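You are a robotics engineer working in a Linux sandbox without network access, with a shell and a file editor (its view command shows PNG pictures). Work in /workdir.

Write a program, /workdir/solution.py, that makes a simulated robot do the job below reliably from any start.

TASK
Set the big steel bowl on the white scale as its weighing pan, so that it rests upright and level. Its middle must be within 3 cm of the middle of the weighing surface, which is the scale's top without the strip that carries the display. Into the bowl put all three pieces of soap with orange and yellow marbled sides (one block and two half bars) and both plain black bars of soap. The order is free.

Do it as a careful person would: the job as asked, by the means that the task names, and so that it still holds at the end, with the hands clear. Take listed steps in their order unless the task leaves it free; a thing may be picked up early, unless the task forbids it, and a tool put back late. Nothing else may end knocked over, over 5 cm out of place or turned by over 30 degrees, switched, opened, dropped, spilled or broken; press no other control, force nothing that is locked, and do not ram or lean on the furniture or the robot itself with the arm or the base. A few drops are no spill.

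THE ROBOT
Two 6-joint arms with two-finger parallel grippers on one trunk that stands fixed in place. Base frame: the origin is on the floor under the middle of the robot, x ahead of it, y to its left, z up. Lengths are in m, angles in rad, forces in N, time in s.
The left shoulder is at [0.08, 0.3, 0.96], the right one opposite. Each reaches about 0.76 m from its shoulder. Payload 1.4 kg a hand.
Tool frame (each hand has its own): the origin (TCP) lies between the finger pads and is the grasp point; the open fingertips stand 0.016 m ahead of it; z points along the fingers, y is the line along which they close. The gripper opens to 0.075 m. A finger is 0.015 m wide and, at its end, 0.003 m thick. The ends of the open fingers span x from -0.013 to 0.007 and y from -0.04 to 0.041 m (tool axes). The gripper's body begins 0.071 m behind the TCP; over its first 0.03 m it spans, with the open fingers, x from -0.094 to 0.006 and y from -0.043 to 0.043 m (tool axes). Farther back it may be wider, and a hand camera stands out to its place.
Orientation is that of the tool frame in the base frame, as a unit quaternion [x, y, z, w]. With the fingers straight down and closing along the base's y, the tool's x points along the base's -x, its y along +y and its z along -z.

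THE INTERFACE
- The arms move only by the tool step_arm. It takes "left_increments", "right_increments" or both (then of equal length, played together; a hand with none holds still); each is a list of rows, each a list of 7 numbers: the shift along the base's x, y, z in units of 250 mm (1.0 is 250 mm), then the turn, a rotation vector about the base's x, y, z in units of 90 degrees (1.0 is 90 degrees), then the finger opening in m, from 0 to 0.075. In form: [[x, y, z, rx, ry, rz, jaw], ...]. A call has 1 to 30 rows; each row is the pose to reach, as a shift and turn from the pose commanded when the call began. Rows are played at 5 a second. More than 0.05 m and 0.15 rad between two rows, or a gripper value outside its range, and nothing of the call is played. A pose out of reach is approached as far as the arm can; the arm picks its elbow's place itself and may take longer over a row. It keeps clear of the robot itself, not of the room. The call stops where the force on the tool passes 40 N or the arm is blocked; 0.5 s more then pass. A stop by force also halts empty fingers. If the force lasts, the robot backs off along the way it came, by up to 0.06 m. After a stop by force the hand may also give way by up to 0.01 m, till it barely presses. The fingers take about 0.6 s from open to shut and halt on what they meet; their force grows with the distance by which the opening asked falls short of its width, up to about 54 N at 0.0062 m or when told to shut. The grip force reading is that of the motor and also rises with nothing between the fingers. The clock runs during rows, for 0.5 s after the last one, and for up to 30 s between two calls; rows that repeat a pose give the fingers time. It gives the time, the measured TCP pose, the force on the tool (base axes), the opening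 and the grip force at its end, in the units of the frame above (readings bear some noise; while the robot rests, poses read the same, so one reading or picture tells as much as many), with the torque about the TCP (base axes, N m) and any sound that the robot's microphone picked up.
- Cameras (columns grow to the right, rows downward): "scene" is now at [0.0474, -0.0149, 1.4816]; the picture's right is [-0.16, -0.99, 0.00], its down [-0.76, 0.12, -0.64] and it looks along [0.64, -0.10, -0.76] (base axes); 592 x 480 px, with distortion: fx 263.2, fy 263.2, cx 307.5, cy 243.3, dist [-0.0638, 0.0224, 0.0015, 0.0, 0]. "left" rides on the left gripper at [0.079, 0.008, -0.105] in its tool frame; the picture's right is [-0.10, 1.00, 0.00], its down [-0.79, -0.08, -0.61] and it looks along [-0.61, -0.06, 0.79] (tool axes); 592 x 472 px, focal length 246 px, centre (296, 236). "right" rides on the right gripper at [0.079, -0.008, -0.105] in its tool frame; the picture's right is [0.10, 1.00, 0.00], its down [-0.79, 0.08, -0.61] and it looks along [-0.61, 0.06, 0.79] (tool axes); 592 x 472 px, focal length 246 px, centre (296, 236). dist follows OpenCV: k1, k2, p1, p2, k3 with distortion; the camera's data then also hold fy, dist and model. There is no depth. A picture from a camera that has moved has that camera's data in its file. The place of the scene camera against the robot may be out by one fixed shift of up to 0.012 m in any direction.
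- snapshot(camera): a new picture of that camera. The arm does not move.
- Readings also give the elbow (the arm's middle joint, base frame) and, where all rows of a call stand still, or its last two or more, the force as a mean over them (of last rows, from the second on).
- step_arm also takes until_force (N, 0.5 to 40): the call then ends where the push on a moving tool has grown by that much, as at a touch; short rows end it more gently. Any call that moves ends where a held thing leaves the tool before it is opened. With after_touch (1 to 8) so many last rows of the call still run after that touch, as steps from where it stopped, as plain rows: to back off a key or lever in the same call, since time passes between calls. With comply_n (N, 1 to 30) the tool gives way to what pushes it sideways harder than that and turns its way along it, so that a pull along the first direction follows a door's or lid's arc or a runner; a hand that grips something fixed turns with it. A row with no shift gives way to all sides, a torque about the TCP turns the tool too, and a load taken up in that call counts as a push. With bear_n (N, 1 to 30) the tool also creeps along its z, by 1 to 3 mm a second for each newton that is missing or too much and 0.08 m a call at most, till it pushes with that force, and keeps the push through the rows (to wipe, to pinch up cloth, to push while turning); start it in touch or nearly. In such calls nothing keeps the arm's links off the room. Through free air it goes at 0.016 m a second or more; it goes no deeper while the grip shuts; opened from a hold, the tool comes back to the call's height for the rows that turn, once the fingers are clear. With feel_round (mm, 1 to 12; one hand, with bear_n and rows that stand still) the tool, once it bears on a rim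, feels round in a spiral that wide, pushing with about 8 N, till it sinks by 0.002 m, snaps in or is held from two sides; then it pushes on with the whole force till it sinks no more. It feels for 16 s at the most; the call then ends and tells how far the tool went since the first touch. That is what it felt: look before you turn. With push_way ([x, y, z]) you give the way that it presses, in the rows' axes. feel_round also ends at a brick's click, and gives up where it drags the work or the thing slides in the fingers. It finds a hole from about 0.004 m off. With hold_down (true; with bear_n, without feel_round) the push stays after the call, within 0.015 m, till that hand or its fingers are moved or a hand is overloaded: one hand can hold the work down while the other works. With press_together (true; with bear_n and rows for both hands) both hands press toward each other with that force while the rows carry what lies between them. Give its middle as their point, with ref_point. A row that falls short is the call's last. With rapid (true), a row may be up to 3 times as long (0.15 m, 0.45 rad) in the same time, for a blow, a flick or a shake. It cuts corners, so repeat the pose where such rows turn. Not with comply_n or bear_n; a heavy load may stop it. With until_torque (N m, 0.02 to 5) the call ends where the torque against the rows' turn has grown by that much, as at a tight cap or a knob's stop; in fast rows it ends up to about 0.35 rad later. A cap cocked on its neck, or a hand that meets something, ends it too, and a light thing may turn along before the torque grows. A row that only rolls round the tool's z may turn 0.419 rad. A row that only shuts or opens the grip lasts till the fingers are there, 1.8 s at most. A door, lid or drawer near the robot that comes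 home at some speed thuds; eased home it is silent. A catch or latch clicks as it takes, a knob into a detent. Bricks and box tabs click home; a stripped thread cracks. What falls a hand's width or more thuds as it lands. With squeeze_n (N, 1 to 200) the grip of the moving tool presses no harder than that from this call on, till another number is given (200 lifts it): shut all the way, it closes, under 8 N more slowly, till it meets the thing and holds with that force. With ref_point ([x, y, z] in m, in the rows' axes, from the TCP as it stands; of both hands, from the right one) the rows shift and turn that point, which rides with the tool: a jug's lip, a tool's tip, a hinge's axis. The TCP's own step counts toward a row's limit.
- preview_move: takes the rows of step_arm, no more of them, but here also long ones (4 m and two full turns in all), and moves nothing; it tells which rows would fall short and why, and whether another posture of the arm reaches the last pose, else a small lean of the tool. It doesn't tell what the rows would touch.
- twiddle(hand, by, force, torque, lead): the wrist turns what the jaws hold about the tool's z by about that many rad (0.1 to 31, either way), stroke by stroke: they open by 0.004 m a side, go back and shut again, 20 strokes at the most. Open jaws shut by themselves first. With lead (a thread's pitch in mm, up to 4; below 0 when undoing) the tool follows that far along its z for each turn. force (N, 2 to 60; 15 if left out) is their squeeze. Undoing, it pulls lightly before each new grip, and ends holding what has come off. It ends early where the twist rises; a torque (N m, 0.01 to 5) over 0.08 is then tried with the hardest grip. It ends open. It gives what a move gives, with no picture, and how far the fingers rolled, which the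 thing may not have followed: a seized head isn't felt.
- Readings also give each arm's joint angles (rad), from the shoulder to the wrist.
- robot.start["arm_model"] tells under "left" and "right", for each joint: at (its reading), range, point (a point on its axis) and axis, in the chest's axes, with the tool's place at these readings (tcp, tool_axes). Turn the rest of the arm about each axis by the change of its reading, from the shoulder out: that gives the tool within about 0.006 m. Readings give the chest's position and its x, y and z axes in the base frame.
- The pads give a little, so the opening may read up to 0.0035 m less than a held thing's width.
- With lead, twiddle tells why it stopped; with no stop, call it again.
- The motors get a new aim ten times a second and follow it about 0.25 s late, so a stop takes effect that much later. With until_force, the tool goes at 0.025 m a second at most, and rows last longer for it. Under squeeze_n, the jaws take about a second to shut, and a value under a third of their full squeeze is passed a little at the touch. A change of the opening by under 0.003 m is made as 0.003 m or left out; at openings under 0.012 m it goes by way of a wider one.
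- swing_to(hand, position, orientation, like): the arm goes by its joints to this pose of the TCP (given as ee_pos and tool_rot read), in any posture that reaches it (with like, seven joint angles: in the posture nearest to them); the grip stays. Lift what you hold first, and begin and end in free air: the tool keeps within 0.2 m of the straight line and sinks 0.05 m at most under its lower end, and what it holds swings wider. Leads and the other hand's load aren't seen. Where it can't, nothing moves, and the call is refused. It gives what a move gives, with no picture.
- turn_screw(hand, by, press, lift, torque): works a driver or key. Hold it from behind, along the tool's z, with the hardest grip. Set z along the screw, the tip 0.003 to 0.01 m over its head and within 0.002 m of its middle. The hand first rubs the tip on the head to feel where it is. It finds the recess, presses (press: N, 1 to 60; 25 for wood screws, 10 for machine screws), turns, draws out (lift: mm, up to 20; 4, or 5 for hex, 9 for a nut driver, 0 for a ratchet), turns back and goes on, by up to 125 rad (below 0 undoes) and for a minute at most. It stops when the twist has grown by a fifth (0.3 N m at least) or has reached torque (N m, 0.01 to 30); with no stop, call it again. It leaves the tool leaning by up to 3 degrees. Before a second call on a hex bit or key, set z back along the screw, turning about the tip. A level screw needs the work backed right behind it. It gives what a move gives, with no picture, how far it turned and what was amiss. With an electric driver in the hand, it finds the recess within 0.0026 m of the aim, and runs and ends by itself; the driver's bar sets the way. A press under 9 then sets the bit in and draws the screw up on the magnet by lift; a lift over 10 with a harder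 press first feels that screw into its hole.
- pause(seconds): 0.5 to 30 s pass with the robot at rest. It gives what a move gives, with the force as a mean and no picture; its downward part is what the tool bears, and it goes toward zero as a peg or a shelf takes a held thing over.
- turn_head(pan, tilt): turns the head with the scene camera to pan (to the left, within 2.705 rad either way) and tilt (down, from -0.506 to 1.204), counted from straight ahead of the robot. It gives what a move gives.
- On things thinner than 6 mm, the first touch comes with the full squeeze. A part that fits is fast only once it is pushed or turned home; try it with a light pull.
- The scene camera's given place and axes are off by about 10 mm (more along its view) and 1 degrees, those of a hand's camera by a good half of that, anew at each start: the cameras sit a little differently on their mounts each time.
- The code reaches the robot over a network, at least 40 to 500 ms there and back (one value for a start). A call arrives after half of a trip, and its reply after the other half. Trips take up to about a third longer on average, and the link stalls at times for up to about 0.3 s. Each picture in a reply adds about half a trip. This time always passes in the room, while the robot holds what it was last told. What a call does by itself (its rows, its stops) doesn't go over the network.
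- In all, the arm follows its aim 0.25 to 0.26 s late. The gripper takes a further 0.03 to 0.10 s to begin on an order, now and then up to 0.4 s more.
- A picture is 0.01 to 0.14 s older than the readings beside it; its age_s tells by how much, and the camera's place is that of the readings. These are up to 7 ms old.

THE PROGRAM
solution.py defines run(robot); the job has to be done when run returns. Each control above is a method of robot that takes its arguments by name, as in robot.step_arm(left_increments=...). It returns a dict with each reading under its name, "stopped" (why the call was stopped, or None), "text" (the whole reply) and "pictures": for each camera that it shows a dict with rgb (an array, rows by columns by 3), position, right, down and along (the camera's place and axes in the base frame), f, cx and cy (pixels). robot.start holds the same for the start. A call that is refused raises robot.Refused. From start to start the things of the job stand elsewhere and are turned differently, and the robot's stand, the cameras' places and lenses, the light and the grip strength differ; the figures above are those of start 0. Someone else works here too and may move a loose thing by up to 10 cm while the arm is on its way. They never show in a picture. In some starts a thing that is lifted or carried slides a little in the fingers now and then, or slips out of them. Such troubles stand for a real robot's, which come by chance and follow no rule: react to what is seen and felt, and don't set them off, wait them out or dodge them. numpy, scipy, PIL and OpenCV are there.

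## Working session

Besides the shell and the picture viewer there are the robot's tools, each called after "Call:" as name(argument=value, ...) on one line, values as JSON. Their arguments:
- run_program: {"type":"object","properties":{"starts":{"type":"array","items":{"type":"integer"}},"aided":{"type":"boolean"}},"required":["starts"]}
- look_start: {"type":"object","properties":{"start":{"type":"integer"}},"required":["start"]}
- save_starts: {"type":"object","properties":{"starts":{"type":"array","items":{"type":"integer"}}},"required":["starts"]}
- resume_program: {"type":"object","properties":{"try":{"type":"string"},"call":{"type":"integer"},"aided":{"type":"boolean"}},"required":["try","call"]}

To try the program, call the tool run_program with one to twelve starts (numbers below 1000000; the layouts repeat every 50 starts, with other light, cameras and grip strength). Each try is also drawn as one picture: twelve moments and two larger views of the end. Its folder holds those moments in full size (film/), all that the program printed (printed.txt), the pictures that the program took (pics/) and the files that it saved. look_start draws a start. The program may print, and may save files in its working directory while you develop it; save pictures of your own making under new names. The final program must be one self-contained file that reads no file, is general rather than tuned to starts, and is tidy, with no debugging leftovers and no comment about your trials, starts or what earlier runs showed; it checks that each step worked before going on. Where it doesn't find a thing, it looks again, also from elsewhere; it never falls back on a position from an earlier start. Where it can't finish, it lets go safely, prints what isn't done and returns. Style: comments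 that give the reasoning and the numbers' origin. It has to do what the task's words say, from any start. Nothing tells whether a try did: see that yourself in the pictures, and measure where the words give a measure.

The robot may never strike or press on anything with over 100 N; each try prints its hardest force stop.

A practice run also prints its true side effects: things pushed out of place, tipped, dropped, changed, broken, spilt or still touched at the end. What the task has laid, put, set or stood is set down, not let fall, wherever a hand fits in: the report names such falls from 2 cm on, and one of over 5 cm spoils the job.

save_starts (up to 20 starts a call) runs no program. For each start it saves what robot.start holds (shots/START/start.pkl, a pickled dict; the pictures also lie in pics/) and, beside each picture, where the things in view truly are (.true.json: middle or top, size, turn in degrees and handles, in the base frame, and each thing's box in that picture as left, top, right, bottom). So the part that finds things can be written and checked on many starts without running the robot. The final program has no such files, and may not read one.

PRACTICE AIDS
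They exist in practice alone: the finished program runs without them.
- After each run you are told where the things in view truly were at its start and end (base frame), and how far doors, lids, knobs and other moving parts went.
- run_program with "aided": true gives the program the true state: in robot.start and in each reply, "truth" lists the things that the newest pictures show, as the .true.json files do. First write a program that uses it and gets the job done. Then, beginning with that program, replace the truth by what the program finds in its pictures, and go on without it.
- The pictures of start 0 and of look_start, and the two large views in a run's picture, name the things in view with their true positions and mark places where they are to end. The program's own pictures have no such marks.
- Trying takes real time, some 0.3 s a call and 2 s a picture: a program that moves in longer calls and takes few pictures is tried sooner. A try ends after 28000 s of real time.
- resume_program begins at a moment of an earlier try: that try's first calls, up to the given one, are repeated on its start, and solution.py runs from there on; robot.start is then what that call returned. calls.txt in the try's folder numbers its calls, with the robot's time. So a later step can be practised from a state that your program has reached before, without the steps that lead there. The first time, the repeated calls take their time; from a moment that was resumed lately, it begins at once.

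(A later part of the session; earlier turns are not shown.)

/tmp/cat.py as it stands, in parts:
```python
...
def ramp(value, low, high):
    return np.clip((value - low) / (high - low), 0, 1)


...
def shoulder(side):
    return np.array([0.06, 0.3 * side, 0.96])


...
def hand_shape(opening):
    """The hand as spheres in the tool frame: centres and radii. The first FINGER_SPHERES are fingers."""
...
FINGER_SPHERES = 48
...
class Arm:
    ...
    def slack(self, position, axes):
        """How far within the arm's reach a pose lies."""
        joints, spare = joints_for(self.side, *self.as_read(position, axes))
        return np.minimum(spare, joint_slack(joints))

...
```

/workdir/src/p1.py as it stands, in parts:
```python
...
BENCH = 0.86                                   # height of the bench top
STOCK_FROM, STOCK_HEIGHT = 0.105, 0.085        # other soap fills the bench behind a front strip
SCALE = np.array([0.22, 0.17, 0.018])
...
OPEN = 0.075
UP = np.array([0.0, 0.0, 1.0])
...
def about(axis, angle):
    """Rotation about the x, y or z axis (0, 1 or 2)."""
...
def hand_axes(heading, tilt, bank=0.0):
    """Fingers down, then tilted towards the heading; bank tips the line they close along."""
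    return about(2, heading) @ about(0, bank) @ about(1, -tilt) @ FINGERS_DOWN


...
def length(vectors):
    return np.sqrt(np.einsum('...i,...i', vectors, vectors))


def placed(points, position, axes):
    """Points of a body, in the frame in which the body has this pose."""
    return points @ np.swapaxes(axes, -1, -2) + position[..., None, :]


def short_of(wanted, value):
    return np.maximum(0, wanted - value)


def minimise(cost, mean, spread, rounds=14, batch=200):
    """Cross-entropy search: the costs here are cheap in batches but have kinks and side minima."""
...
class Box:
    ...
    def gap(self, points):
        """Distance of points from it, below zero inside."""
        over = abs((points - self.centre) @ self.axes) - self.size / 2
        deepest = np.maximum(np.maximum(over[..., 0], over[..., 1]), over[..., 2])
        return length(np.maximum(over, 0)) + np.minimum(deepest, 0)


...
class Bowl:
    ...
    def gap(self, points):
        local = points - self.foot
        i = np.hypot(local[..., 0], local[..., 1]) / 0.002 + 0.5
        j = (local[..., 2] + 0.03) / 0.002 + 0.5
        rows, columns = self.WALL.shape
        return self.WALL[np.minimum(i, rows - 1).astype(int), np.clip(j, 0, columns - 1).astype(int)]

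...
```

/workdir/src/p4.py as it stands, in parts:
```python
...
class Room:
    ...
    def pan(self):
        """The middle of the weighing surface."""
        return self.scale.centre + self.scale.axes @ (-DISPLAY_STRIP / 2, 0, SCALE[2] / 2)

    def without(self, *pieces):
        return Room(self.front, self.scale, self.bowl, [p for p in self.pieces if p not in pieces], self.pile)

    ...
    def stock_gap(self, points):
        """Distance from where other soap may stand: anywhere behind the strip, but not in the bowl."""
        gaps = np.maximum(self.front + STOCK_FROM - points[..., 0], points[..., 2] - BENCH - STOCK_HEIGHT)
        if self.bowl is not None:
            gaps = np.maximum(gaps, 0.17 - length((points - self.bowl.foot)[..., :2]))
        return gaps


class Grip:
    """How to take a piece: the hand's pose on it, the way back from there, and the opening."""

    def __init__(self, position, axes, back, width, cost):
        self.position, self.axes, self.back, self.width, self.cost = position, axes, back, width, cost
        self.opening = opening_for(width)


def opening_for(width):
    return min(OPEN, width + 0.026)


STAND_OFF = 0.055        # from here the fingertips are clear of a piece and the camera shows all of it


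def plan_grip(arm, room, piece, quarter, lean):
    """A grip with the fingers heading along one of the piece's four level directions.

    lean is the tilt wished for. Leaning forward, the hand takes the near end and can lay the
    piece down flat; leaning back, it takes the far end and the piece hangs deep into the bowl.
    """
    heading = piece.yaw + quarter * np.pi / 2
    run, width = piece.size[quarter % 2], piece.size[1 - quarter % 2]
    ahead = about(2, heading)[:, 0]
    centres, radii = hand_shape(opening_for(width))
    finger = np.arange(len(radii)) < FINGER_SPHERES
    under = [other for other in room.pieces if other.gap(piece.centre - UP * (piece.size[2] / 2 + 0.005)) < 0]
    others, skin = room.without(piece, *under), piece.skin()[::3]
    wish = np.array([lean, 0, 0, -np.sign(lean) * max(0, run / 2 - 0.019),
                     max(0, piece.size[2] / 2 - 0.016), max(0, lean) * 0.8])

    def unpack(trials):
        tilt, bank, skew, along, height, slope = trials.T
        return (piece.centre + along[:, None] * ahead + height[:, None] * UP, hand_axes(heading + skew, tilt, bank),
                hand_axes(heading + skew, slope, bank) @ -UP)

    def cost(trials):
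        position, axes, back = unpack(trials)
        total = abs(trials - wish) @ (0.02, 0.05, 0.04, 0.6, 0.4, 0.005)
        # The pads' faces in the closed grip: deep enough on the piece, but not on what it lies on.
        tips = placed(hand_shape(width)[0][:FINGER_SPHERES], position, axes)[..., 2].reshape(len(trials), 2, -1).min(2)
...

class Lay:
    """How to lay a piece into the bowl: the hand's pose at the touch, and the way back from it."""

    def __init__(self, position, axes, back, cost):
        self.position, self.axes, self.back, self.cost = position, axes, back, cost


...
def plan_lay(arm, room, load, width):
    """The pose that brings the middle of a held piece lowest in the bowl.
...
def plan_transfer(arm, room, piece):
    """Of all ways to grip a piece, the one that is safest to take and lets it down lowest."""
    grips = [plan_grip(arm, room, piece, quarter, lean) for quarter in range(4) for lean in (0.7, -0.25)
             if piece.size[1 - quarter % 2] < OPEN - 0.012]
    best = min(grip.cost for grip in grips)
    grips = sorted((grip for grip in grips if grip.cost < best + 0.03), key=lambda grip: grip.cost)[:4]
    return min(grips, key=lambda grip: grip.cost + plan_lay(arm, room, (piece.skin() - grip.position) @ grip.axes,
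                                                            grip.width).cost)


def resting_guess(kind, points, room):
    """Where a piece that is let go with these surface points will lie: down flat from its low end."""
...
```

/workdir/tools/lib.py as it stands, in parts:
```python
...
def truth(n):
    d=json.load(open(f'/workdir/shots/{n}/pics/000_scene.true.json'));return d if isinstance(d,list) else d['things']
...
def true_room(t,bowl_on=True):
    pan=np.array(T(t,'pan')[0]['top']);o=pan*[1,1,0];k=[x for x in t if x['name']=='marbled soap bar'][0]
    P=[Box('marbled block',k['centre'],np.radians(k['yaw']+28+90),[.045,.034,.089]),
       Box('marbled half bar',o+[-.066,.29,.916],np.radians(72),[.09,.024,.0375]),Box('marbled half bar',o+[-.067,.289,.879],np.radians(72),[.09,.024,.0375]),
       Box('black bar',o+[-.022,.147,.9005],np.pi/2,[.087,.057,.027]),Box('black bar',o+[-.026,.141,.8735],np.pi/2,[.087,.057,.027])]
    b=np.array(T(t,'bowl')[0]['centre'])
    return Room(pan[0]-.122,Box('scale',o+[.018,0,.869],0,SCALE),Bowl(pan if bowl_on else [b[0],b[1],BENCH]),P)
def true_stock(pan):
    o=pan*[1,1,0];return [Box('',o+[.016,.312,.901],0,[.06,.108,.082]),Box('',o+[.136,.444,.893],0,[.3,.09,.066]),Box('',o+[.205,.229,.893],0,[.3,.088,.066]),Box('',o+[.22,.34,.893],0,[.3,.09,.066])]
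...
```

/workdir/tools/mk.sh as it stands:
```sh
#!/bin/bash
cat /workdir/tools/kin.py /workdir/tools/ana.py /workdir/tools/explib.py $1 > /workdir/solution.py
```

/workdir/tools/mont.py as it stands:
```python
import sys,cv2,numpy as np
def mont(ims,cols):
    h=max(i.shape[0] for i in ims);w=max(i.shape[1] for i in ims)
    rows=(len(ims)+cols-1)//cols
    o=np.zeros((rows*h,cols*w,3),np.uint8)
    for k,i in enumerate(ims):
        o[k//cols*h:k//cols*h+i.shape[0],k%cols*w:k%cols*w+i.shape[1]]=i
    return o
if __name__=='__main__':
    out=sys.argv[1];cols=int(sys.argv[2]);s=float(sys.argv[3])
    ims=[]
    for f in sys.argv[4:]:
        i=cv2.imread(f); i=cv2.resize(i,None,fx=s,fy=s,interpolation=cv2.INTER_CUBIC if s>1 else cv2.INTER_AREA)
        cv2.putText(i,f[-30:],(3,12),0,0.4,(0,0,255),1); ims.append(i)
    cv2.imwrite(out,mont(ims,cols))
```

```bash
cd /workdir && python - <<'EOF'
s=open('src/p1.py').read()
s=s.replace("STOCK_FROM, STOCK_HEIGHT = 0.105, 0.085 ","STOCK_FROM, STOCK_HEIGHT = 0.098, 0.085 ")
open('src/p1.py','w').write(s)
s=open('src/p4.py').read()
a=s.index("class Grip:");b=s.index("class Lay:")
s=s[:a]+'''class Grip:
    """How to take a piece: the hand's pose on it, the way back from there, and the opening."""

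    def __init__(self, position, axes, back, width, cost):
        self.position, self.axes, self.back, self.width, self.cost = position, axes, back, width, cost
        self.opening = opening_for(width)

    def turn(self, pivot, angle):
        turn = about(2, angle)
        self.position = pivot + turn @ (self.position - pivot)
        self.axes, self.back = turn @ self.axes, turn @ self.back


def opening_for(width):
    return min(OPEN, width + 0.028)


NEAR, STAND_OFF = 0.033, 0.06        # the fingertips are just clear of a piece, and well clear of it


def plan_grip(arm, room, piece, quarter, lean):
    """A grip with the fingers heading along one of the piece's four level directions.

    lean is the tilt wished for. Leaning forward, the hand takes the near end and can lay the
    piece down flat; leaning back, it takes the far end and the piece hangs deep into the bowl.
    """
    heading = piece.yaw + quarter * np.pi / 2
    run, width = piece.size[quarter % 2], piece.size[1 - quarter % 2]
    ahead = about(2, heading)[:, 0]
    centres, radii = hand_shape(opening_for(width))
    finger = np.arange(len(radii)) < FINGER_SPHERES
    under = [other for other in room.pieces if other.gap(piece.centre - UP * (piece.size[2] / 2 + 0.005)) < 0]
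    others, skin = room.without(piece, *under), piece.skin()[::3]
    wish = np.array([lean, 0, 0, -np.sign(lean) * max(0, run / 2 - 0.019),
                     max(0, piece.size[2] / 2 - 0.014), lean * 0.6])

    def unpack(trials):
        tilt, bank, skew, along, height, slope = trials.T
        return (piece.centre + along[:, None] * ahead + height[:, None] * UP, hand_axes(heading + skew, tilt, bank),
                hand_axes(heading + skew, slope, bank) @ -UP)

    def cost(trials):
        position, axes, back = unpack(trials)
        total = abs(trials - wish) @ (0.02, 0.05, 0.04, 0.6, 0.4, 0.005)
        # The fingertips must reach far enough down the piece, but not to what it lies on.
        tips = placed(hand_shape(width)[0][:FINGER_SPHERES], position, axes)[..., 2].reshape(len(trials), 2, -1).min(2)
        total += 4 * short_of(piece.bottom + 0.007, tips.min(1)) + 4 * short_of(tips.max(1), piece.top - 0.014)
        total += 4 * short_of(abs(trials[:, 3]), run / 2 - 0.014) + short_of(abs(trials[:, 1:3]), 0.27).sum(1)
        total += short_of(abs(trials[:, 5]), 0.7)
        for away in (0, NEAR, STAND_OFF):
            at = position + away * back
            points = placed(centres, at, axes)
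            margin = np.where(finger & (points[..., 2] < piece.top), 0.003, 0.016)
            total += 6 * short_of(0.01, arm.slack(at, axes))
            total += 4 * short_of(margin + radii, others.gap(points)).max(1)
            total += 4 * short_of(0.016, others.bowl.gap(points) - radii).max(1)
            total += 3 * short_of(0.006 + radii, piece.gap(points)).max(1)
            for other in under:
                total += 2 * short_of(0.01 + radii, other.gap(points))[:, ~finger].max(1)
            # Where there may be stock the hand stays out if it can, the more so away from the piece.
            stock = room.stock_gap(points) - radii
            total += 0.25 * short_of(0.015, stock).max(1)
            total += 2 * (short_of(0.02, stock) * ramp(piece.gap(points), 0.075, 0.1)).max(1)
            if away:
                total += 3 * short_of(0.006, others.gap(skin + away * back[:, None] + 0.004 * UP).min(1))
        return total

    best, lowest = minimise(cost, wish, [0.3, 0.08, 0.14, 0.008, 0.004, 0.3], 14, 120)
    return Grip(*(part[0] for part in unpack(best[None])), width, lowest)


'''+s[b:]
s=s.replace("for lean in (0.7, -0.25)\n             if","for lean in (0.7, -0.25, -0.7)\n             if")
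open('src/p4.py','w').write(s)
EOF
cat > /tmp/t10.py <<'EOF'
exec(open('/workdir/tools/lib.py').read())
class A(Arm):
    def __init__(s,side): s.side=side;s.shift=np.zeros(3);s.twist=np.eye(3)
arm=A(1)
for n in eval(sys.argv[1]):
    room=true_room(truth(n));st=true_stock(room.pan);room.front=room.pan[0]-.114
    far=length((room.pan-shoulder(1))[:2]);room.bowl=Bowl(room.pan-(np.clip(.3*(far-.62),0,.014),0,0))
    out=[]
    for p in list(room.pieces):
        g=plan_transfer(arm,room,p);c,r=hand_shape(g.opening)
        cs=min((np.min([o.gap(placed(c,g.position+a*g.back,g.axes)) for o in st],0)-r).min() for a in(0,.03,.06))
        cb=min((room.bowl.gap(placed(c,g.position+a*g.back,g.axes))-r).min() for a in(0,.03,.06))
        jm=(p.gap(placed(c,g.position,g.axes))-r).min()
        load=(p.skin()-g.position)@g.axes;l=plan_lay(arm,room,load,g.width)
        hd=np.arctan2(-g.axes[0,1],g.axes[1,1])+np.pi*0;ah=np.array([np.cos(hd),np.sin(hd),0])
        pts=placed(load,l.position,l.axes);rest=resting_guess(p.kind,pts,room)
        out.append('h%4.0f t%3.0f st%3.0f bw%3.0f j%2.0f c%3.0f L%3.0f/%3.0f'%(np.degrees(hd),np.degrees(np.arcsin(g.axes[:,2]@ah)),cs*1e3,min(cb*1e3,99),jm*1e3,g.cost*1e3,(pts.mean(0)-room.bowl.foot)[2]*1e3,l.cost*1e3))
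        room=room.without(p);room.pile.append(rest)
    print('%2d %.2f'%(n,far),'|'.join(out),flush=True)
EOF
(python /tmp/t10.py "range(0,24,2)" > /tmp/o1 & python /tmp/t10.py "list(range(1,20,2))+[34,35]" > /tmp/o2; wait); cat /tmp/o1 /tmp/o2
```

```text
 0 0.67 h 109 t-14 st 18 bw 41 j12 c  6 L 48/ 56|h  71 t 40 st 28 bw 21 j11 c 10 L 70/ 72|h  72 t 40 st 26 bw 25 j12 c  6 L 68/ 78|h -76 t 49 st 21 bw 20 j 5 c 42 L101/102|h -79 t 43 st 19 bw 15 j 6 c 59 L102/103
 2 0.67 h-105 t-14 st 35 bw 42 j13 c  4 L 47/ 56|h  68 t 40 st 28 bw 27 j11 c 10 L 68/ 69|h  72 t 40 st 26 bw 25 j12 c  6 L 68/ 69|h -76 t 48 st 22 bw 19 j 5 c 42 L101/101|h -79 t 46 st 18 bw 19 j 6 c 63 L100/101
 4 0.59 h -90 t-13 st 21 bw 42 j14 c  1 L 44/ 51|h  72 t 38 st 27 bw 24 j12 c  6 L 51/ 58|h  72 t 40 st 21 bw 26 j14 c  1 L 59/ 60|h -75 t 43 st 22 bw 17 j 5 c 39 L 62/ 62|h -79 t 41 st 18 bw 17 j 6 c 56 L 89/ 89
 6 0.57 h 124 t-40 st 19 bw 31 j10 c  9 L 41/ 45|h  72 t 40 st 25 bw 18 j14 c  1 L 56/ 58|h  72 t 40 st 20 bw 25 j14 c  1 L 67/ 67|h -76 t 43 st 22 bw 17 j 5 c 39 L 68/ 71|h -79 t 41 st 18 bw 17 j 6 c 56 L 91/ 92
 8 0.59 h-123 t-44 st 34 bw 31 j14 c  1 L 42/ 51|h  72 t 37 st 27 bw 25 j12 c  6 L 54/ 57|h  72 t 40 st 21 bw 26 j14 c  1 L 65/ 66|h -75 t 43 st 22 bw 16 j 5 c 40 L 65/ 67|h -79 t 42 st 19 bw 17 j 6 c 56 L 63/ 63
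10 0.70 h-109 t-14 st 12 bw 41 j13 c  5 L 68/ 76|h  66 t 40 st 28 bw 37 j10 c 15 L 80/ 83|h  69 t 40 st 29 bw 31 j11 c 11 L 81/ 84|h -76 t 50 st 20 bw 22 j 5 c 43 L102/102|h -79 t 43 st 19 bw 16 j 5 c 60 L135/140
12 0.60 h-104 t-14 st 26 bw 41 j14 c  0 L 44/ 50|h  72 t 40 st 26 bw 17 j13 c  3 L 58/ 60|h  72 t 40 st 20 bw 25 j14 c  1 L 59/ 61|h -76 t 43 st 22 bw 17 j 5 c 40 L 62/ 62|h -79 t 42 st 19 bw 17 j 6 c 57 L 71/ 76
14 0.56 h 125 t-40 st 20 bw 31 j14 c  0 L 36/ 40|h  72 t 40 st 25 bw 17 j14 c  1 L 47/ 54|h  72 t 40 st 20 bw 25 j14 c  1 L 56/ 58|h -76 t 43 st 22 bw 17 j 5 c 39 L 62/ 62|h -79 t 41 st 18 bw 17 j 6 c 56 L 88/ 88
16 0.59 h 129 t-40 st 34 bw 31 j13 c  1 L 39/ 46|h  70 t 40 st 27 bw 27 j12 c  6 L 56/ 60|h  72 t 40 st 21 bw 26 j14 c  1 L 67/ 67|h -75 t 43 st 22 bw 16 j 5 c 40 L 66/ 70|h -79 t 41 st 19 bw 17 j 6 c 57 L 95/ 98
18 0.63 h 116 t-14 st 23 bw 41 j14 c  1 L 47/ 52|h  71 t 39 st 28 bw 26 j12 c  8 L 68/ 68|h  72 t 40 st 23 bw 28 j13 c  3 L 58/ 68|h -75 t 44 st 22 bw 17 j 5 c 39 L 73/ 79|h -79 t 42 st 18 bw 17 j 6 c 57 L101/101
20 0.70 h-102 t-14 st 16 bw 41 j12 c  6 L 68/ 77|h  65 t 40 st 28 bw 37 j10 c 15 L 78/ 84|h  69 t 40 st 29 bw 31 j11 c 11 L 82/ 85|h -76 t 51 st 18 bw 24 j 5 c 43 L 75/ 82|h -79 t 43 st 19 bw 16 j 5 c 60 L 77/ 84
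22 0.63 h -85 t-14 st 27 bw 41 j13 c  4 L 44/ 50|h  72 t 40 st 28 bw 23 j12 c  7 L 68/ 68|h  70 t 40 st 21 bw 31 j13 c  3 L 57/ 65|h -76 t 44 st 22 bw 17 j 5 c 40 L 85/ 86|h -79 t 42 st 18 bw 17 j 6 c 57 L 91/ 92
 1 0.66 h-124 t-40 st 26 bw 31 j11 c  6 L 56/ 68|h  67 t 40 st 28 bw 33 j10 c 13 L 68/ 70|h  72 t 37 st 26 bw 26 j12 c  8 L 68/ 72|h -76 t 46 st 22 bw 17 j 5 c 41 L 87/ 88|h -79 t 44 st 19 bw 17 j 6 c 60 L100/101
 3 0.59 h 132 t-40 st 40 bw 31 j12 c  6 L 41/ 44|h  67 t 39 st 26 bw 31 j12 c  6 L 58/ 61|h  72 t 40 st 21 bw 26 j14 c  1 L 57/ 59|h -76 t 43 st 22 bw 17 j 5 c 39 L 62/ 62|h -79 t 41 st 19 bw 17 j 6 c 56 L 77/ 78
 5 0.59 h 121 t-40 st  4 bw 31 j14 c  5 L 39/ 46|h  68 t 40 st 26 bw 29 j12 c  6 L 58/ 60|h  72 t 40 st 21 bw 26 j14 c  1 L 67/ 67|h -75 t 43 st 22 bw 17 j 5 c 39 L 86/ 86|h -79 t 41 st 18 bw 17 j 6 c 56 L 99/ 99
 7 0.56 h -94 t-29 st 22 bw 33 j14 c  6 L 40/ 44|h  71 t 40 st 25 bw 17 j14 c  1 L 50/ 55|h  72 t 40 st 20 bw 25 j14 c  1 L 67/ 67|h -76 t 43 st 22 bw 17 j 5 c 39 L 66/ 69|h -79 t 42 st 19 bw 17 j 6 c 56 L 93/ 93
 9 0.63 h-113 t-15 st 13 bw 39 j14 c  6 L 44/ 50|h  71 t 40 st 28 bw 23 j12 c  7 L 66/ 66|h  72 t 40 st 23 bw 28 j13 c  3 L 67/ 67|h -75 t 43 st 22 bw 17 j 5 c 40 L 66/ 70|h -79 t 42 st 18 bw 17 j 6 c 57 L 66/ 70
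11 0.63 h 124 t-14 st 14 bw 41 j13 c  2 L 44/ 50|h  72 t 40 st 28 bw 23 j12 c  7 L 66/ 66|h  71 t 40 st 22 bw 28 j13 c  3 L 67/ 67|h -75 t 44 st 22 bw 17 j 5 c 39 L 98/ 99|h -78 t 43 st 19 bw 17 j 6 c 58 L 74/ 79
13 0.63 h-109 t-10 st 39 bw 44 j14 c  2 L 48/ 54|h  67 t 40 st 27 bw 31 j12 c  8 L 68/ 68|h  72 t 40 st 23 bw 28 j13 c  3 L 64/ 70|h -76 t 43 st 22 bw 17 j 5 c 40 L 96/ 98|h -79 t 43 st 19 bw 17 j 6 c 57 L 92/ 92
15 0.64 h -98 t-14 st 31 bw 41 j13 c  3 L 44/ 50|h  72 t 40 st 28 bw 17 j12 c  6 L 68/ 68|h  72 t 40 st 21 bw 23 j13 c  2 L 67/ 75|h -76 t 45 st 22 bw 18 j 5 c 41 L100/100|h -79 t 43 st 19 bw 17 j 6 c 57 L100/100
17 0.67 h 102 t-14 st 30 bw 41 j12 c  5 L 49/ 59|h  70 t 40 st 28 bw 21 j11 c 10 L 66/ 69|h  72 t 40 st 26 bw 25 j12 c  6 L 68/ 69|h -76 t 49 st 21 bw 20 j 5 c 42 L 69/ 74|h -79 t 43 st 19 bw 15 j 6 c 59 L 74/ 78
19 0.60 h -86 t-14 st 20 bw 41 j13 c  4 L 44/ 50|h  72 t 40 st 26 bw 17 j13 c  3 L 50/ 60|h  72 t 40 st 20 bw 25 j14 c  1 L 67/ 67|h -75 t 44 st 22 bw 17 j 5 c 39 L 99/ 99|h -79 t 42 st 19 bw 17 j 6 c 57 L 73/ 88
34 0.70 h-110 t-15 st 19 bw 41 j13 c  3 L 67/ 77|h  69 t 40 st 27 bw 33 j 9 c 15 L 80/ 85|h-123 t-40 st 29 bw 31 j10 c 11 L 71/ 85|h -76 t 52 st 19 bw 25 j 5 c 43 L 69/ 73|h -79 t 43 st 19 bw 16 j 5 c 60 L 90/ 94
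35 0.67 h 123 t-16 st 22 bw 40 j14 c  1 L 49/ 60|h  70 t 40 st 28 bw 23 j11 c 10 L 68/ 72|h  72 t 40 st 26 bw 25 j12 c  6 L 68/ 69|h -76 t 50 st 20 bw 22 j 5 c 42 L100/100|h -79 t 43 st 19 bw 15 j 5 c 59 L 94/ 96
```

```bash
cd /workdir && ls -la . src dev tools && cat mk.sh && cat src/p1.py
```

```text
.:
total 116
drwxr-xr-x 11 agent agent  4096 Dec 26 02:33 .
drwxr-xr-x 22 root  root   4096 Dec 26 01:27 ..
drwxr-xr-x  2 agent agent  4096 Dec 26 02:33 dev
drwxr-xr-x  2 agent agent  4096 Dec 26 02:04 exp
-rwxr-xr-x  1 agent agent   223 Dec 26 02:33 mk.sh
drwxr-xr-x  2 agent agent  4096 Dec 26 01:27 pics
drwxr-xr-x 27 agent agent  4096 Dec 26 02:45 runs
drwxr-xr-x 42 agent agent  4096 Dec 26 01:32 shots
-rw-r--r--  1 agent agent 65972 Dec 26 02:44 solution.py
drwxr-xr-x  2 agent agent  4096 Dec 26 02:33 src
drwxr-xr-x  3 agent agent  4096 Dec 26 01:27 start0
drwxr-xr-x  2 agent agent  4096 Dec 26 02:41 tools
drwxr-xr-x  2 agent agent  4096 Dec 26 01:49 view

dev:
total 20
drwxr-xr-x  2 agent agent 4096 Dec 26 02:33 .
drwxr-xr-x 11 agent agent 4096 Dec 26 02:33 ..
-rw-r--r--  1 agent agent  444 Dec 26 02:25 collect.py
-rw-r--r--  1 agent agent 6812 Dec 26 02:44 harness.py

src:
total 72
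drwxr-xr-x  2 agent agent  4096 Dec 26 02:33 .
drwxr-xr-x 11 agent agent  4096 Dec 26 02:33 ..
-rw-r--r--  1 agent agent  6536 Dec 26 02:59 p1.py
-rw-r--r--  1 agent agent 16152 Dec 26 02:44 p2.py
-rw-r--r--  1 agent agent 14806 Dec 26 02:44 p3.py
-rw-r--r--  1 agent agent 10938 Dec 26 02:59 p4.py
-rw-r--r--  1 agent agent 10970 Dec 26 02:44 p5.py

tools:
total 56
drwxr-xr-x  2 agent agent 4096 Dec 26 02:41 .
drwxr-xr-x 11 agent agent 4096 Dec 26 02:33 ..
-rw-r--r--  1 agent agent 2928 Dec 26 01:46 ana.py
-rw-r--r--  1 agent agent 4588 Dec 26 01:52 explib.py
-rw-r--r--  1 agent agent 1224 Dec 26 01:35 kin.py
-rw-r--r--  1 agent agent 5066 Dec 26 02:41 lib.py
-rwxr-xr-x  1 agent agent  111 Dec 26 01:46 mk.sh
-rw-r--r--  1 agent agent  652 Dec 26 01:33 mont.py
-rw-r--r--  1 agent agent  584 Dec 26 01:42 pm.py
-rw-r--r--  1 agent agent 4075 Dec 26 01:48 pnp.py
-rw-r--r--  1 agent agent  482 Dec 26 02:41 show.py
-rw-r--r--  1 agent agent  861 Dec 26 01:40 vis.py
#!/bin/bash
cd /workdir; if [ "$1" = final ]; then cat src/p[1-5].py > solution.py; else cat src/p[1-5].py dev/harness.py > solution.py; fi; python -c "import ast;ast.parse(open('solution.py').read())" && wc -l solution.py
"""Set the steel bowl on the scale and lay the marbled and the black soap into it.

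The head camera finds the things by matching their outlines and colours. The right hand
carries the bowl by its rim; the soap is then moved piece by piece. The arms are soft and read
some degrees off, so each hand looks with its own camera before it grips or enters the bowl,
and it feels a set-down from how the arm falls behind its command. The bench is looked over
again after every step, so whatever was moved or has slipped is taken from where it then lies.

Lengths are in m and angles in rad, in the base frame. A pose is a pair (position, axes).
Most functions take whole stacks of candidates along their leading dimensions.
"""
import itertools

import cv2
import numpy as np
from scipy.spatial.transform import Rotation

# Sizes of the furniture and the things, measured on them.
BENCH = 0.86                                   # height of the bench top
STOCK_FROM, STOCK_HEIGHT = 0.098, 0.085        # other soap fills the bench behind a front strip
SCALE = np.array([0.22, 0.17, 0.018])
DISPLAY_STRIP = 0.036                          # along one short side of the scale's top
RIM_HEIGHT, RIM_OUTER, RIM_INNER = 0.124, 0.129, 0.1225
BOWL_R = np.array([0, 0.05, 0.07, 0.084, 0.101, 0.111, 0.117, 0.12, 0.129])    # wall profile
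BOWL_Z = np.array([0, 0.0001, 0.012, 0.025, 0.05, 0.075, 0.1, 0.122, 0.124])
SOAP = {'marbled block': (0.089, 0.045, 0.034),                                # longest side first
        'marbled half bar': (0.090, 0.0375, 0.024),
        'black bar': (0.087, 0.057, 0.027)}
WANTED = {'marbled block': 1, 'marbled half bar': 2, 'black bar': 2}

OPEN = 0.075
UP = np.array([0.0, 0.0, 1.0])
FINGERS_DOWN = np.diag([-1.0, 1.0, -1.0])
CORNERS = np.array(list(itertools.product((-0.5, 0.5), repeat=3)))
RANDOM = np.random.default_rng(0)


class Setback(Exception):
    """A step did not go as it should; the bench has to be looked at afresh."""


# ------------------------------------------------------------------------------- geometry

def rotation(vector):
    return Rotation.from_rotvec(vector).as_matrix()


def turn_between(first, second):
    """The rotation vector that takes the first axes to the second."""
    return Rotation.from_matrix(second @ np.swapaxes(first, -1, -2)).as_rotvec()


def about(axis, angle):
    """Rotation about the x, y or z axis (0, 1 or 2)."""
    i, j = (axis + 1) % 3, (axis + 2) % 3
    matrix = np.zeros(np.shape(angle) + (3, 3))
    matrix[..., axis, axis] = 1
    matrix[..., i, i] = matrix[..., j, j] = np.cos(angle)
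    matrix[..., j, i] = np.sin(angle)
    matrix[..., i, j] = -np.sin(angle)
    return matrix


def hand_axes(heading, tilt, bank=0.0):
    """Fingers down, then tilted towards the heading; bank tips the line they close along."""
    return about(2, heading) @ about(0, bank) @ about(1, -tilt) @ FINGERS_DOWN


def vector(x, y, z):
    return np.stack(np.broadcast_arrays(x, y, z), -1).astype(float)


def length(vectors):
    return np.sqrt(np.einsum('...i,...i', vectors, vectors))


def placed(points, position, axes):
    """Points of a body, in the frame in which the body has this pose."""
    return points @ np.swapaxes(axes, -1, -2) + position[..., None, :]


def short_of(wanted, value):
    return np.maximum(0, wanted - value)


def minimise(cost, mean, spread, rounds=14, batch=200):
    """Cross-entropy search: the costs here are cheap in batches but have kinks and side minima."""
    mean = np.array(mean, float)
    best, covariance = mean, np.diag(np.square(spread))
    for _ in range(rounds):
        trials = RANDOM.multivariate_normal(mean, covariance, batch, check_valid='ignore')
        trials[0], trials[1] = best, mean
        costs = cost(trials)
        elite = trials[np.argsort(costs)[:batch // 10]]
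        covariance = 0.25 * covariance + 0.75 * (elite - mean).T @ (elite - mean) / len(elite)
        best, mean = elite[0], elite.mean(0)
    return best, costs.min()


class Box:
    """A cuboid that rests on a level face. Its size is given along its own axes."""

    def __init__(self, kind, centre, yaw, size):
        self.kind, self.yaw = kind, yaw
        self.centre, self.size = np.array(centre, float), np.array(size, float)

    @property
    def axes(self):
        return about(2, self.yaw)

    @property
    def bottom(self):
        return self.centre[2] - self.size[2] / 2

    @property
    def top(self):
        return self.centre[2] + self.size[2] / 2

    def corners(self):
        return placed(CORNERS * self.size, self.centre, self.axes)

    def skin(self):
        """Points on its faces, at most about 15 mm apart."""
        steps = [np.linspace(-0.5, 0.5, int(np.ceil(side / 0.015)) + 1) for side in self.size]
        grid = np.array(list(itertools.product(*steps)))
        return placed(grid[abs(grid).max(1) > 0.49] * self.size, self.centre, self.axes)

    def gap(self, points):
        """Distance of points from it, below zero inside."""
        over = abs((points - self.centre) @ self.axes) - self.size / 2
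        deepest = np.maximum(np.maximum(over[..., 0], over[..., 1]), over[..., 2])
        return length(np.maximum(over, 0)) + np.minimum(deepest, 0)


def wall_table():
    """Distance from the bowl's wall, by radius and height, in steps of 2 mm."""
    along = np.linspace(0, len(BOWL_R) - 1, 250)
    wall_r, wall_z = (np.interp(along, range(len(part)), part) for part in (BOWL_R, BOWL_Z))
    r, z = np.mgrid[0:0.2:0.002, -0.03:0.2:0.002]
    return np.hypot(r[..., None] - wall_r, z[..., None] - wall_z).min(-1) - 0.003


class Bowl:
    WALL = wall_table()

    def __init__(self, foot, lean=0.0):
        self.foot, self.lean = np.array(foot, float), lean

    def gap(self, points):
        local = points - self.foot
        i = np.hypot(local[..., 0], local[..., 1]) / 0.002 + 0.5
        j = (local[..., 2] + 0.03) / 0.002 + 0.5
        rows, columns = self.WALL.shape
        return self.WALL[np.minimum(i, rows - 1).astype(int), np.clip(j, 0, columns - 1).astype(int)]

    def above_floor(self, points):
        """Height of points over the bowl's inside, which lies 3 to 4 mm within the profile."""
        local = points - self.foot
        r = np.hypot(local[..., 0], local[..., 1]) + 0.004
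        return local[..., 2] - 0.003 - np.interp(r, BOWL_R, BOWL_Z)

    def skin(self):
        angle = np.linspace(0, 2 * np.pi, 36, endpoint=False)[:, None]
        return vector(BOWL_R * np.cos(angle), BOWL_R * np.sin(angle), BOWL_Z).reshape(-1, 3) + self.foot
```

```bash
cd /workdir && cat src/p2.py
```

```text
# --------------------------------------------------------------------------------- vision

def ramp(value, low, high):
    return np.clip((value - low) / (high - low), 0, 1)


class View:
    """A picture with its camera, its edges by direction, and what its colours could be."""
    WAYS = 12                                                 # edge directions, 15 degrees apart

    def __init__(self, picture, position=None, axes=None):
        given = np.array([picture[name] for name in ('right', 'down', 'along')]).T
        self.position = np.array(picture['position']) if position is None else position
        self.axes = given if axes is None else axes
        self.focal = np.array([picture['f'], picture.get('fy', picture['f'])])
        self.middle = np.array([picture['cx'], picture['cy']])
        rgb = np.ascontiguousarray(picture['rgb'], np.float32) / 255
        if 'dist' in picture:
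            lens = np.vstack([np.c_[np.diag(self.focal), self.middle], UP])
            rgb = cv2.undistort(rgb, lens, np.array(picture['dist'], float))
        self.rgb = rgb
        self.seen = np.pad(np.ones(np.subtract(rgb.shape[:2], 6), np.float32), 3)
        self.edges = {0: self.find_edges()}
        self.colours = {}

    def find_edges(self):
        # The square root lifts the faint edges of the black bars.
        smooth = cv2.GaussianBlur(np.sqrt(self.rgb + 0.004), (0, 0), 0.7)
        gx, gy = (cv2.Sobel(smooth, cv2.CV_32F, *order) / 8 for order in ((1, 0), (0, 1)))
        xx, xy, yy = (cv2.GaussianBlur(product.sum(2), (0, 0), 0.5) for product in (gx * gx, gx * gy, gy * gy))
        # Dividing by the strongest response nearby makes faint and strong edges count alike
        # and keeps their crests sharp; 0.012 is what the grain of a picture gives.
        norm = 0.55 * cv2.dilate(np.sqrt(xx + yy), np.ones((5, 5))) + 0.012 * 0.55
        ways = np.arange(self.WAYS) * 2 * np.pi / self.WAYS
        return np.array([np.sqrt(np.maximum(0, (xx - yy) * np.cos(way) + 2 * xy * np.sin(way) - 0.7 * (xx + yy)))
                         / norm for way in ways], np.float32)

    def judge_colours(self, bench_points):
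        """Rate each pixel as marbled, black or white, against the bare bench in this very light."""
        rgb = cv2.GaussianBlur(self.rgb, (0, 0), 0.7) + 0.03
        red, green, blue = np.log(rgb).transpose(2, 0, 1)
        pixels = self.pixels(bench_points[None])
        usable = self.at(self.seen, pixels) > 0.5
        if usable.sum() < 20:
            pixels, usable = self.middle * RANDOM.uniform(0, 2, (1, 500, 2)), np.ones((1, 500), bool)
        warm, bright = red - blue, red - np.percentile(self.at(red, pixels)[usable], 60)
        warmer = warm - np.clip(np.median(self.at(warm, pixels)[usable]), 0.3, 0.8)
        pink = red - green - 0.27 * warm                       # zero for the bench in sun and shade alike
        self.colours = {
            # Shadows on the bench and the clay bars are as deep an orange as the marbling, but darker.
            'marbled': ramp(warmer + 0.8 * np.minimum(bright, 0), 0.08, 0.32) * ramp(bright, -0.7, -0.45),
            'crust': ramp(pink, 0.025, 0.06) * ramp(bright, -0.35, -0.2) * ramp(warmer, 0.05, -0.1),
            # The black bars' tops shine blue-grey; their sides are very dark and tinted by the bench.
            'black': np.maximum(ramp(warm, 0.3, 0.1) * ramp(bright, -0.25, -0.55),
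                                ramp(warm, 0.9, 0.6) * ramp(bright, -1.1, -1.4)),
            'dark': ramp(bright, -0.35, -0.75),
            'white': ramp(abs(warm), 0.22, 0.1) * ramp(bright, -0.3, -0.1)}

    def pixels(self, points):
        local = (points - self.position) @ self.axes
        return local[..., :2] / np.maximum(local[..., 2:], 0.01) * self.focal + self.middle

    @staticmethod
    def at(image, pixels):
        return cv2.remap(image.astype(np.float32, copy=False), pixels.astype(np.float32), None, cv2.INTER_LINEAR)

    def outline(self, points, margin):
        """A mask of the pixels that a convex body covers."""
        mask = np.zeros(self.seen.shape, np.uint8)
        cv2.fillConvexPoly(mask, cv2.convexHull(np.round(self.pixels(points)).astype(np.int32)), 1)
        return cv2.dilate(mask, np.ones((2 * margin + 1,) * 2, np.uint8)) > 0

    def hide(self, points, margin):
        self.seen[self.outline(points, margin)] = 0

    def along(self, first, second, blur):
        """Edge strength along short pieces of line, and whether each piece is in sight."""
        if blur not in self.edges:
            widen = np.ones((2 * blur - 1,) * 2, np.uint8)
            self.edges[blur] = np.array([cv2.GaussianBlur(cv2.dilate(way, widen), (0, 0), blur)
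                                         for way in self.edges[0]])
        first, second = self.pixels(first), self.pixels(second)
        step, pixels = second - first, (first + second) / 2
        way = np.round(np.arctan2(step[..., 0], -step[..., 1]) * self.WAYS / np.pi) % self.WAYS
        seen = self.at(self.seen, pixels)
        rows, columns = self.seen.shape
        pixels[..., 1] += way * rows
        return self.at(self.edges[blur].reshape(-1, columns), pixels) * seen, seen


def weighted(values, weights, doubt=0.0):
    """Weighted mean; doubt adds weight that counts as zero, so a sliver in sight proves little."""
    return (values * weights).sum(-1) / (weights.sum(-1) + doubt + 1e-12)


def unit_box():
    """Pieces of the edges and points of the faces of a unit cube, with the faces they belong to."""
    normals = np.vstack([np.eye(3), -np.eye(3)])
    edges, faces = [], []
    for a, b in itertools.combinations(range(6), 2):
        way = abs(np.cross(normals[a], normals[b]))
        if way.any():
            edges += [((normals[a] + normals[b]) / 2 + t * way, way, a, b) for t in np.linspace(-0.38, 0.38, 8)]
    for a, s, t in itertools.product(range(6), (-0.3, 0, 0.3), (-0.3, 0, 0.3)):
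        faces.append((normals[a] / 2 + s * normals[(a + 1) % 3] + t * normals[(a + 2) % 3], a))
    return [normals] + [np.array(column) for rows in (edges, faces) for column in zip(*rows)]


NORMALS, EDGE_AT, EDGE_WAY, EDGE_FACE_A, EDGE_FACE_B, FACE_AT, FACE_OF = unit_box()


def match_box(view, colour, centre, axes, size, blur):
    """How well a box at each pose fits: its edges, and its colour inside and just around it."""
    eye = np.einsum('ni,nij->nj', view.position - centre, axes)
    facing = (eye @ NORMALS.T - np.tile(size, 2) / 2) / length(eye)[:, None]
    a, b = facing[:, EDGE_FACE_A] > 0, facing[:, EDGE_FACE_B] > 0
    share = (EDGE_WAY @ size) * np.sqrt(1.01 - np.square(eye / length(eye)[:, None] @ EDGE_WAY.T))
    ends = [placed((EDGE_AT + end * EDGE_WAY) * size, centre, axes) for end in (-0.02, 0.02)]
    strength, seen = view.along(*ends, blur)
    edges = weighted(strength, share * (a | b) * seen, 0.1 * (share * (a | b)).sum(1))
    area = np.maximum(facing, 0)[:, FACE_OF] / size[FACE_OF % 3]
    pixels = view.pixels(placed(FACE_AT * size, centre, axes))
    fitting = view.at(view.colours[colour], pixels)
    if colour == 'marbled':                                    # one face may be the pink crust, mostly the top
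        fitting = np.maximum(fitting, view.at(view.colours['crust'], pixels) * np.where(FACE_OF == 2, 0.9, 0.4))
    inside = weighted(fitting, area * view.at(view.seen, pixels), 0.1 * area.sum(1))
    pixels = view.pixels(placed(EDGE_AT * (size + 0.012), centre, axes))
    around = weighted(view.at(view.colours[colour], pixels), share * (a ^ b) * view.at(view.seen, pixels))
    return edges, inside, around


def box_score(*arguments):
    edges, inside, around = match_box(*arguments)
    return edges + 0.5 * (inside - around)


def rim_score(view, centre, axes, blur):
    """How well the two circles of the bowl's lip fit, for each pose of the rim's middle."""
    angle = np.linspace(0, 2 * np.pi, 90, endpoint=False)[:, None]
    radius, height = np.array([RIM_OUTER, RIM_INNER]), np.array([0, -0.0015])
    ends = [placed(vector(radius * np.cos(angle + end), radius * np.sin(angle + end), height).reshape(-1, 3),
                   centre, axes) for end in (-0.01, 0.01)]
    strength, seen = view.along(*ends, blur)
    near = np.sqrt(length(view.pixels(ends[0]) - view.pixels(ends[1])))     # the near part tells more
    return weighted(strength, seen * near, doubt=15)


def in_batches(score, trials):
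    return np.concatenate([score(trials[at:at + 2000]) for at in range(0, len(trials), 2000)])


def bench_grid(front, depth, step):
    """Places on the bench from its front edge back, over the width that the arms can reach."""
    x, y = np.mgrid[front:front + depth:step, -0.75:0.8:step]
    return vector(x, y, BENCH).reshape(-1, 3)


def find_front(view):
    """The x of the bench's front edge: the long line with the lit top behind it and shade before."""
    x, y = np.meshgrid(np.arange(0.25, 0.7, 0.002), np.arange(-0.45, 0.55, 0.01), indexing='ij')
    strength, seen = view.along(vector(x, y - 0.002, BENCH), vector(x, y + 0.002, BENCH), 1)
    top, side = (view.at(view.rgb[..., 1], view.pixels(vector(x + step, y, BENCH))) for step in (0.008, -0.008))
    score = weighted(strength * (top - side), seen, doubt=20)
    return x[score.argmax(), 0] if score.max() > 0.04 else None


def refine_box(view, colour, box, spread=0.004):
    """Slide and turn a box on its support till it fits best; gives the box and its score."""
    def cost(trials):
        return -box_score(view, colour, vector(*trials.T[:2], box.centre[2]), about(2, trials[:, 2]), box.size, 0)
    best, lowest = minimise(cost, [*box.centre[:2], box.yaw], [spread, spread, 0.008 / box.size[:2].max()], 8, 100)
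    return Box(box.kind, [*best[:2], box.centre[2]], best[2], box.size), -lowest


def search_box(view, colour, size, places, tries=3):
    """The best fits of a box that stands on one of these places, turned in any way."""
    centres = places + UP * size[2] / 2
    patch = cv2.blur(np.maximum(view.colours[colour], 1 - view.seen), (7, 7))
    centres = centres[view.at(patch, view.pixels(centres[:, None]))[:, 0] > 0.3]
    if not len(centres):
        return []
    yaws = np.arange(0, np.pi, np.pi / 12)
    trials = np.c_[np.repeat(centres, len(yaws), 0), np.tile(yaws, len(centres))]
    scores = in_batches(lambda some: box_score(view, colour, some[:, :3], about(2, some[:, 3]), size, 1), trials)
    found = []
    for _ in range(tries):
        best = trials[scores.argmax()]
        found.append(refine_box(view, colour, Box(colour, best[:3], best[3], size)))
        scores[length(trials[:, :3] - best[:3]) < 0.03] = -1
    return found


PLATE = np.array([*SCALE[:2], 0.002])                          # of the scale only its top shows


def refine_scale(view, scale, spread=0.004):
    plate, score = refine_box(view, 'white', Box('scale', scale.centre + UP * SCALE[2] / 2, scale.yaw, PLATE), spread)
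    return Box('scale', plate.centre - UP * SCALE[2] / 2, plate.yaw, SCALE), score


def find_scale(view, front, former=None):
    """The scale, with its x axis towards the display; None if it isn't in sight."""
    if former:
        scale, score = refine_scale(view, former)
        if score > 0.55:
            return scale
    found = search_box(view, 'white', PLATE, bench_grid(front + 0.07, 0.2, 0.008) + UP * (SCALE[2] - 0.001), 8)
    plate, score = max(found, key=lambda fit: fit[1], default=(None, 0))
    if score < 0.6:
        return None
    if former:                                                 # the bowl may hide the display by now
        reverse = np.cos(plate.yaw - former.yaw) < 0
    else:
        # The display and its key darken one end of the top more than the maker's name does the other.
        x, y = np.mgrid[0.07:0.1:0.002, -0.07:0.07:0.002]
        ends = [view.at(view.rgb[..., 0], view.pixels(placed(vector(way * x, y, 0), plate.centre, plate.axes)))
                for way in (1, -1)]
        reverse = np.argmax([np.mean(np.percentile(end, 80) - end) for end in ends])
    return Box('scale', plate.centre - UP * SCALE[2] / 2, plate.yaw + np.pi * reverse, SCALE)


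def refine_bowl(view, foot, spread=0.004):
    best, lowest = minimise(lambda some: -rim_score(view, vector(*some.T, foot[2] + RIM_HEIGHT), np.eye(3), 0),
                            foot[:2], [spread] * 2, 6, 100)
    return Bowl([*best, foot[2]]), -lowest


def find_bowl(view, room, height=None):
    """The bowl, standing on the bench or the scale, or held at a height; None if it isn't in sight."""
    feet = bench_grid(room.front, 0.36, 0.006)
    feet[:, 2] = height or room.level_at(feet)
    angle = np.linspace(-2, 2, 16)
    wall = vector(0.105 * np.cos(angle), 0.105 * np.sin(angle), RIM_HEIGHT)

    def score(some):
        # The wall mirrors the dim room, which tells the bowl from other round things.
        dark = view.at(view.colours['dark'], view.pixels(some[:, None] + wall)).mean(1)
        return rim_score(view, some + UP * RIM_HEIGHT, np.eye(3), 1) + 0.15 * dark

    bowl, fit = refine_bowl(view, feet[in_batches(score, feet).argmax()])
    return bowl if fit > 0.25 else None


def range_error(view, scale, bowl):
    """The camera's error along its view, from how large the scale and the bowl look."""
    position, sight = view.position, (scale.centre - view.position) / length(scale.centre - view.position)
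    shifts = np.linspace(-0.042, 0.042, 15)
    scores = []
    for shift in shifts:
        view.position = position + shift * sight
        scores.append(0.5 * refine_scale(view, scale)[1] + refine_bowl(view, bowl.foot, 0.008)[1] - 15 * shift ** 2)
    view.position = position
    return shifts[np.convolve(scores, (1, 2, 1), 'same').argmax()] * sight


def resting_ways(kind):
    """How a piece may rest, alone or stacked on its like: the size that shows, the count, and a
    discount on its score for the ways that it would seldom come to."""
    long, wide, thin = SOAP[kind]
    return {'marbled block': [((wide, thin, long), 1, 0), ((long, wide, thin), 1, 0.03), ((long, thin, wide), 1, 0.05)],
            'marbled half bar': [((long, thin, 2 * wide), 2, 0), ((long, thin, wide), 1, 0),
                                 ((long, wide, thin), 1, 0.02), ((wide, thin, long), 1, 0.15)],
            'black bar': [((long, wide, 2 * thin), 2, 0), ((long, wide, thin), 1, 0),
                          ((long, thin, wide), 1, 0.05), ((wide, thin, long), 1, 0.1)]}[kind]


def colour_of(kind):
    return kind.split()[0]


def find_pieces(view, room, missing):
    """The set of boxes that best explains the picture, with no more of a kind than are missing."""
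    places = bench_grid(room.front + 0.005, 0.26, 0.006)
    places[:, 2] = room.level_at(places)
    fits = []
    for kind in missing:
        for size, count, discount in resting_ways(kind):
            if count <= missing[kind]:
                for box, score in search_box(view, colour_of(kind), np.array(size), places, 5):
                    # True fits score 0.6 to 0.95. Soap in the stock reaches 0.65, hence the doubt there.
                    doubt = np.clip(box.centre[0] - room.front - STOCK_FROM, 0, 0.1) * 1.5
                    worth = (score - discount - doubt - 0.53) * count
                    if worth > 0:
                        fits.append((worth, kind, count, box, view.outline(box.corners(), 0)))
    fits = sorted(fits, key=lambda fit: -fit[0])[:40]
    clash = [[(a[4] & b[4]).sum() > 0.35 * min(a[4].sum(), b[4].sum()) or a[3].gap(b[3].centre) < 0.005
              for a in fits] for b in fits]

    def best_set(chosen, left):
        options = [(sum(fits[i][0] for i in chosen), chosen)]
        for i in range(chosen[-1] + 1 if chosen else 0, len(fits)):
            _, kind, count = fits[i][:3]
            if count <= left[kind] and not any(clash[i][j] for j in chosen):
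                options.append(best_set(chosen + [i], {**left, kind: left[kind] - count}))
        return max(options)

    return [Box(kind, box.centre + UP * box.size[2] * ((level + 0.5) / count - 0.5), box.yaw, box.size / (1, 1, count))
            for _, kind, count, box, _ in (fits[i] for i in best_set([], missing)[1]) for level in range(count)]
```

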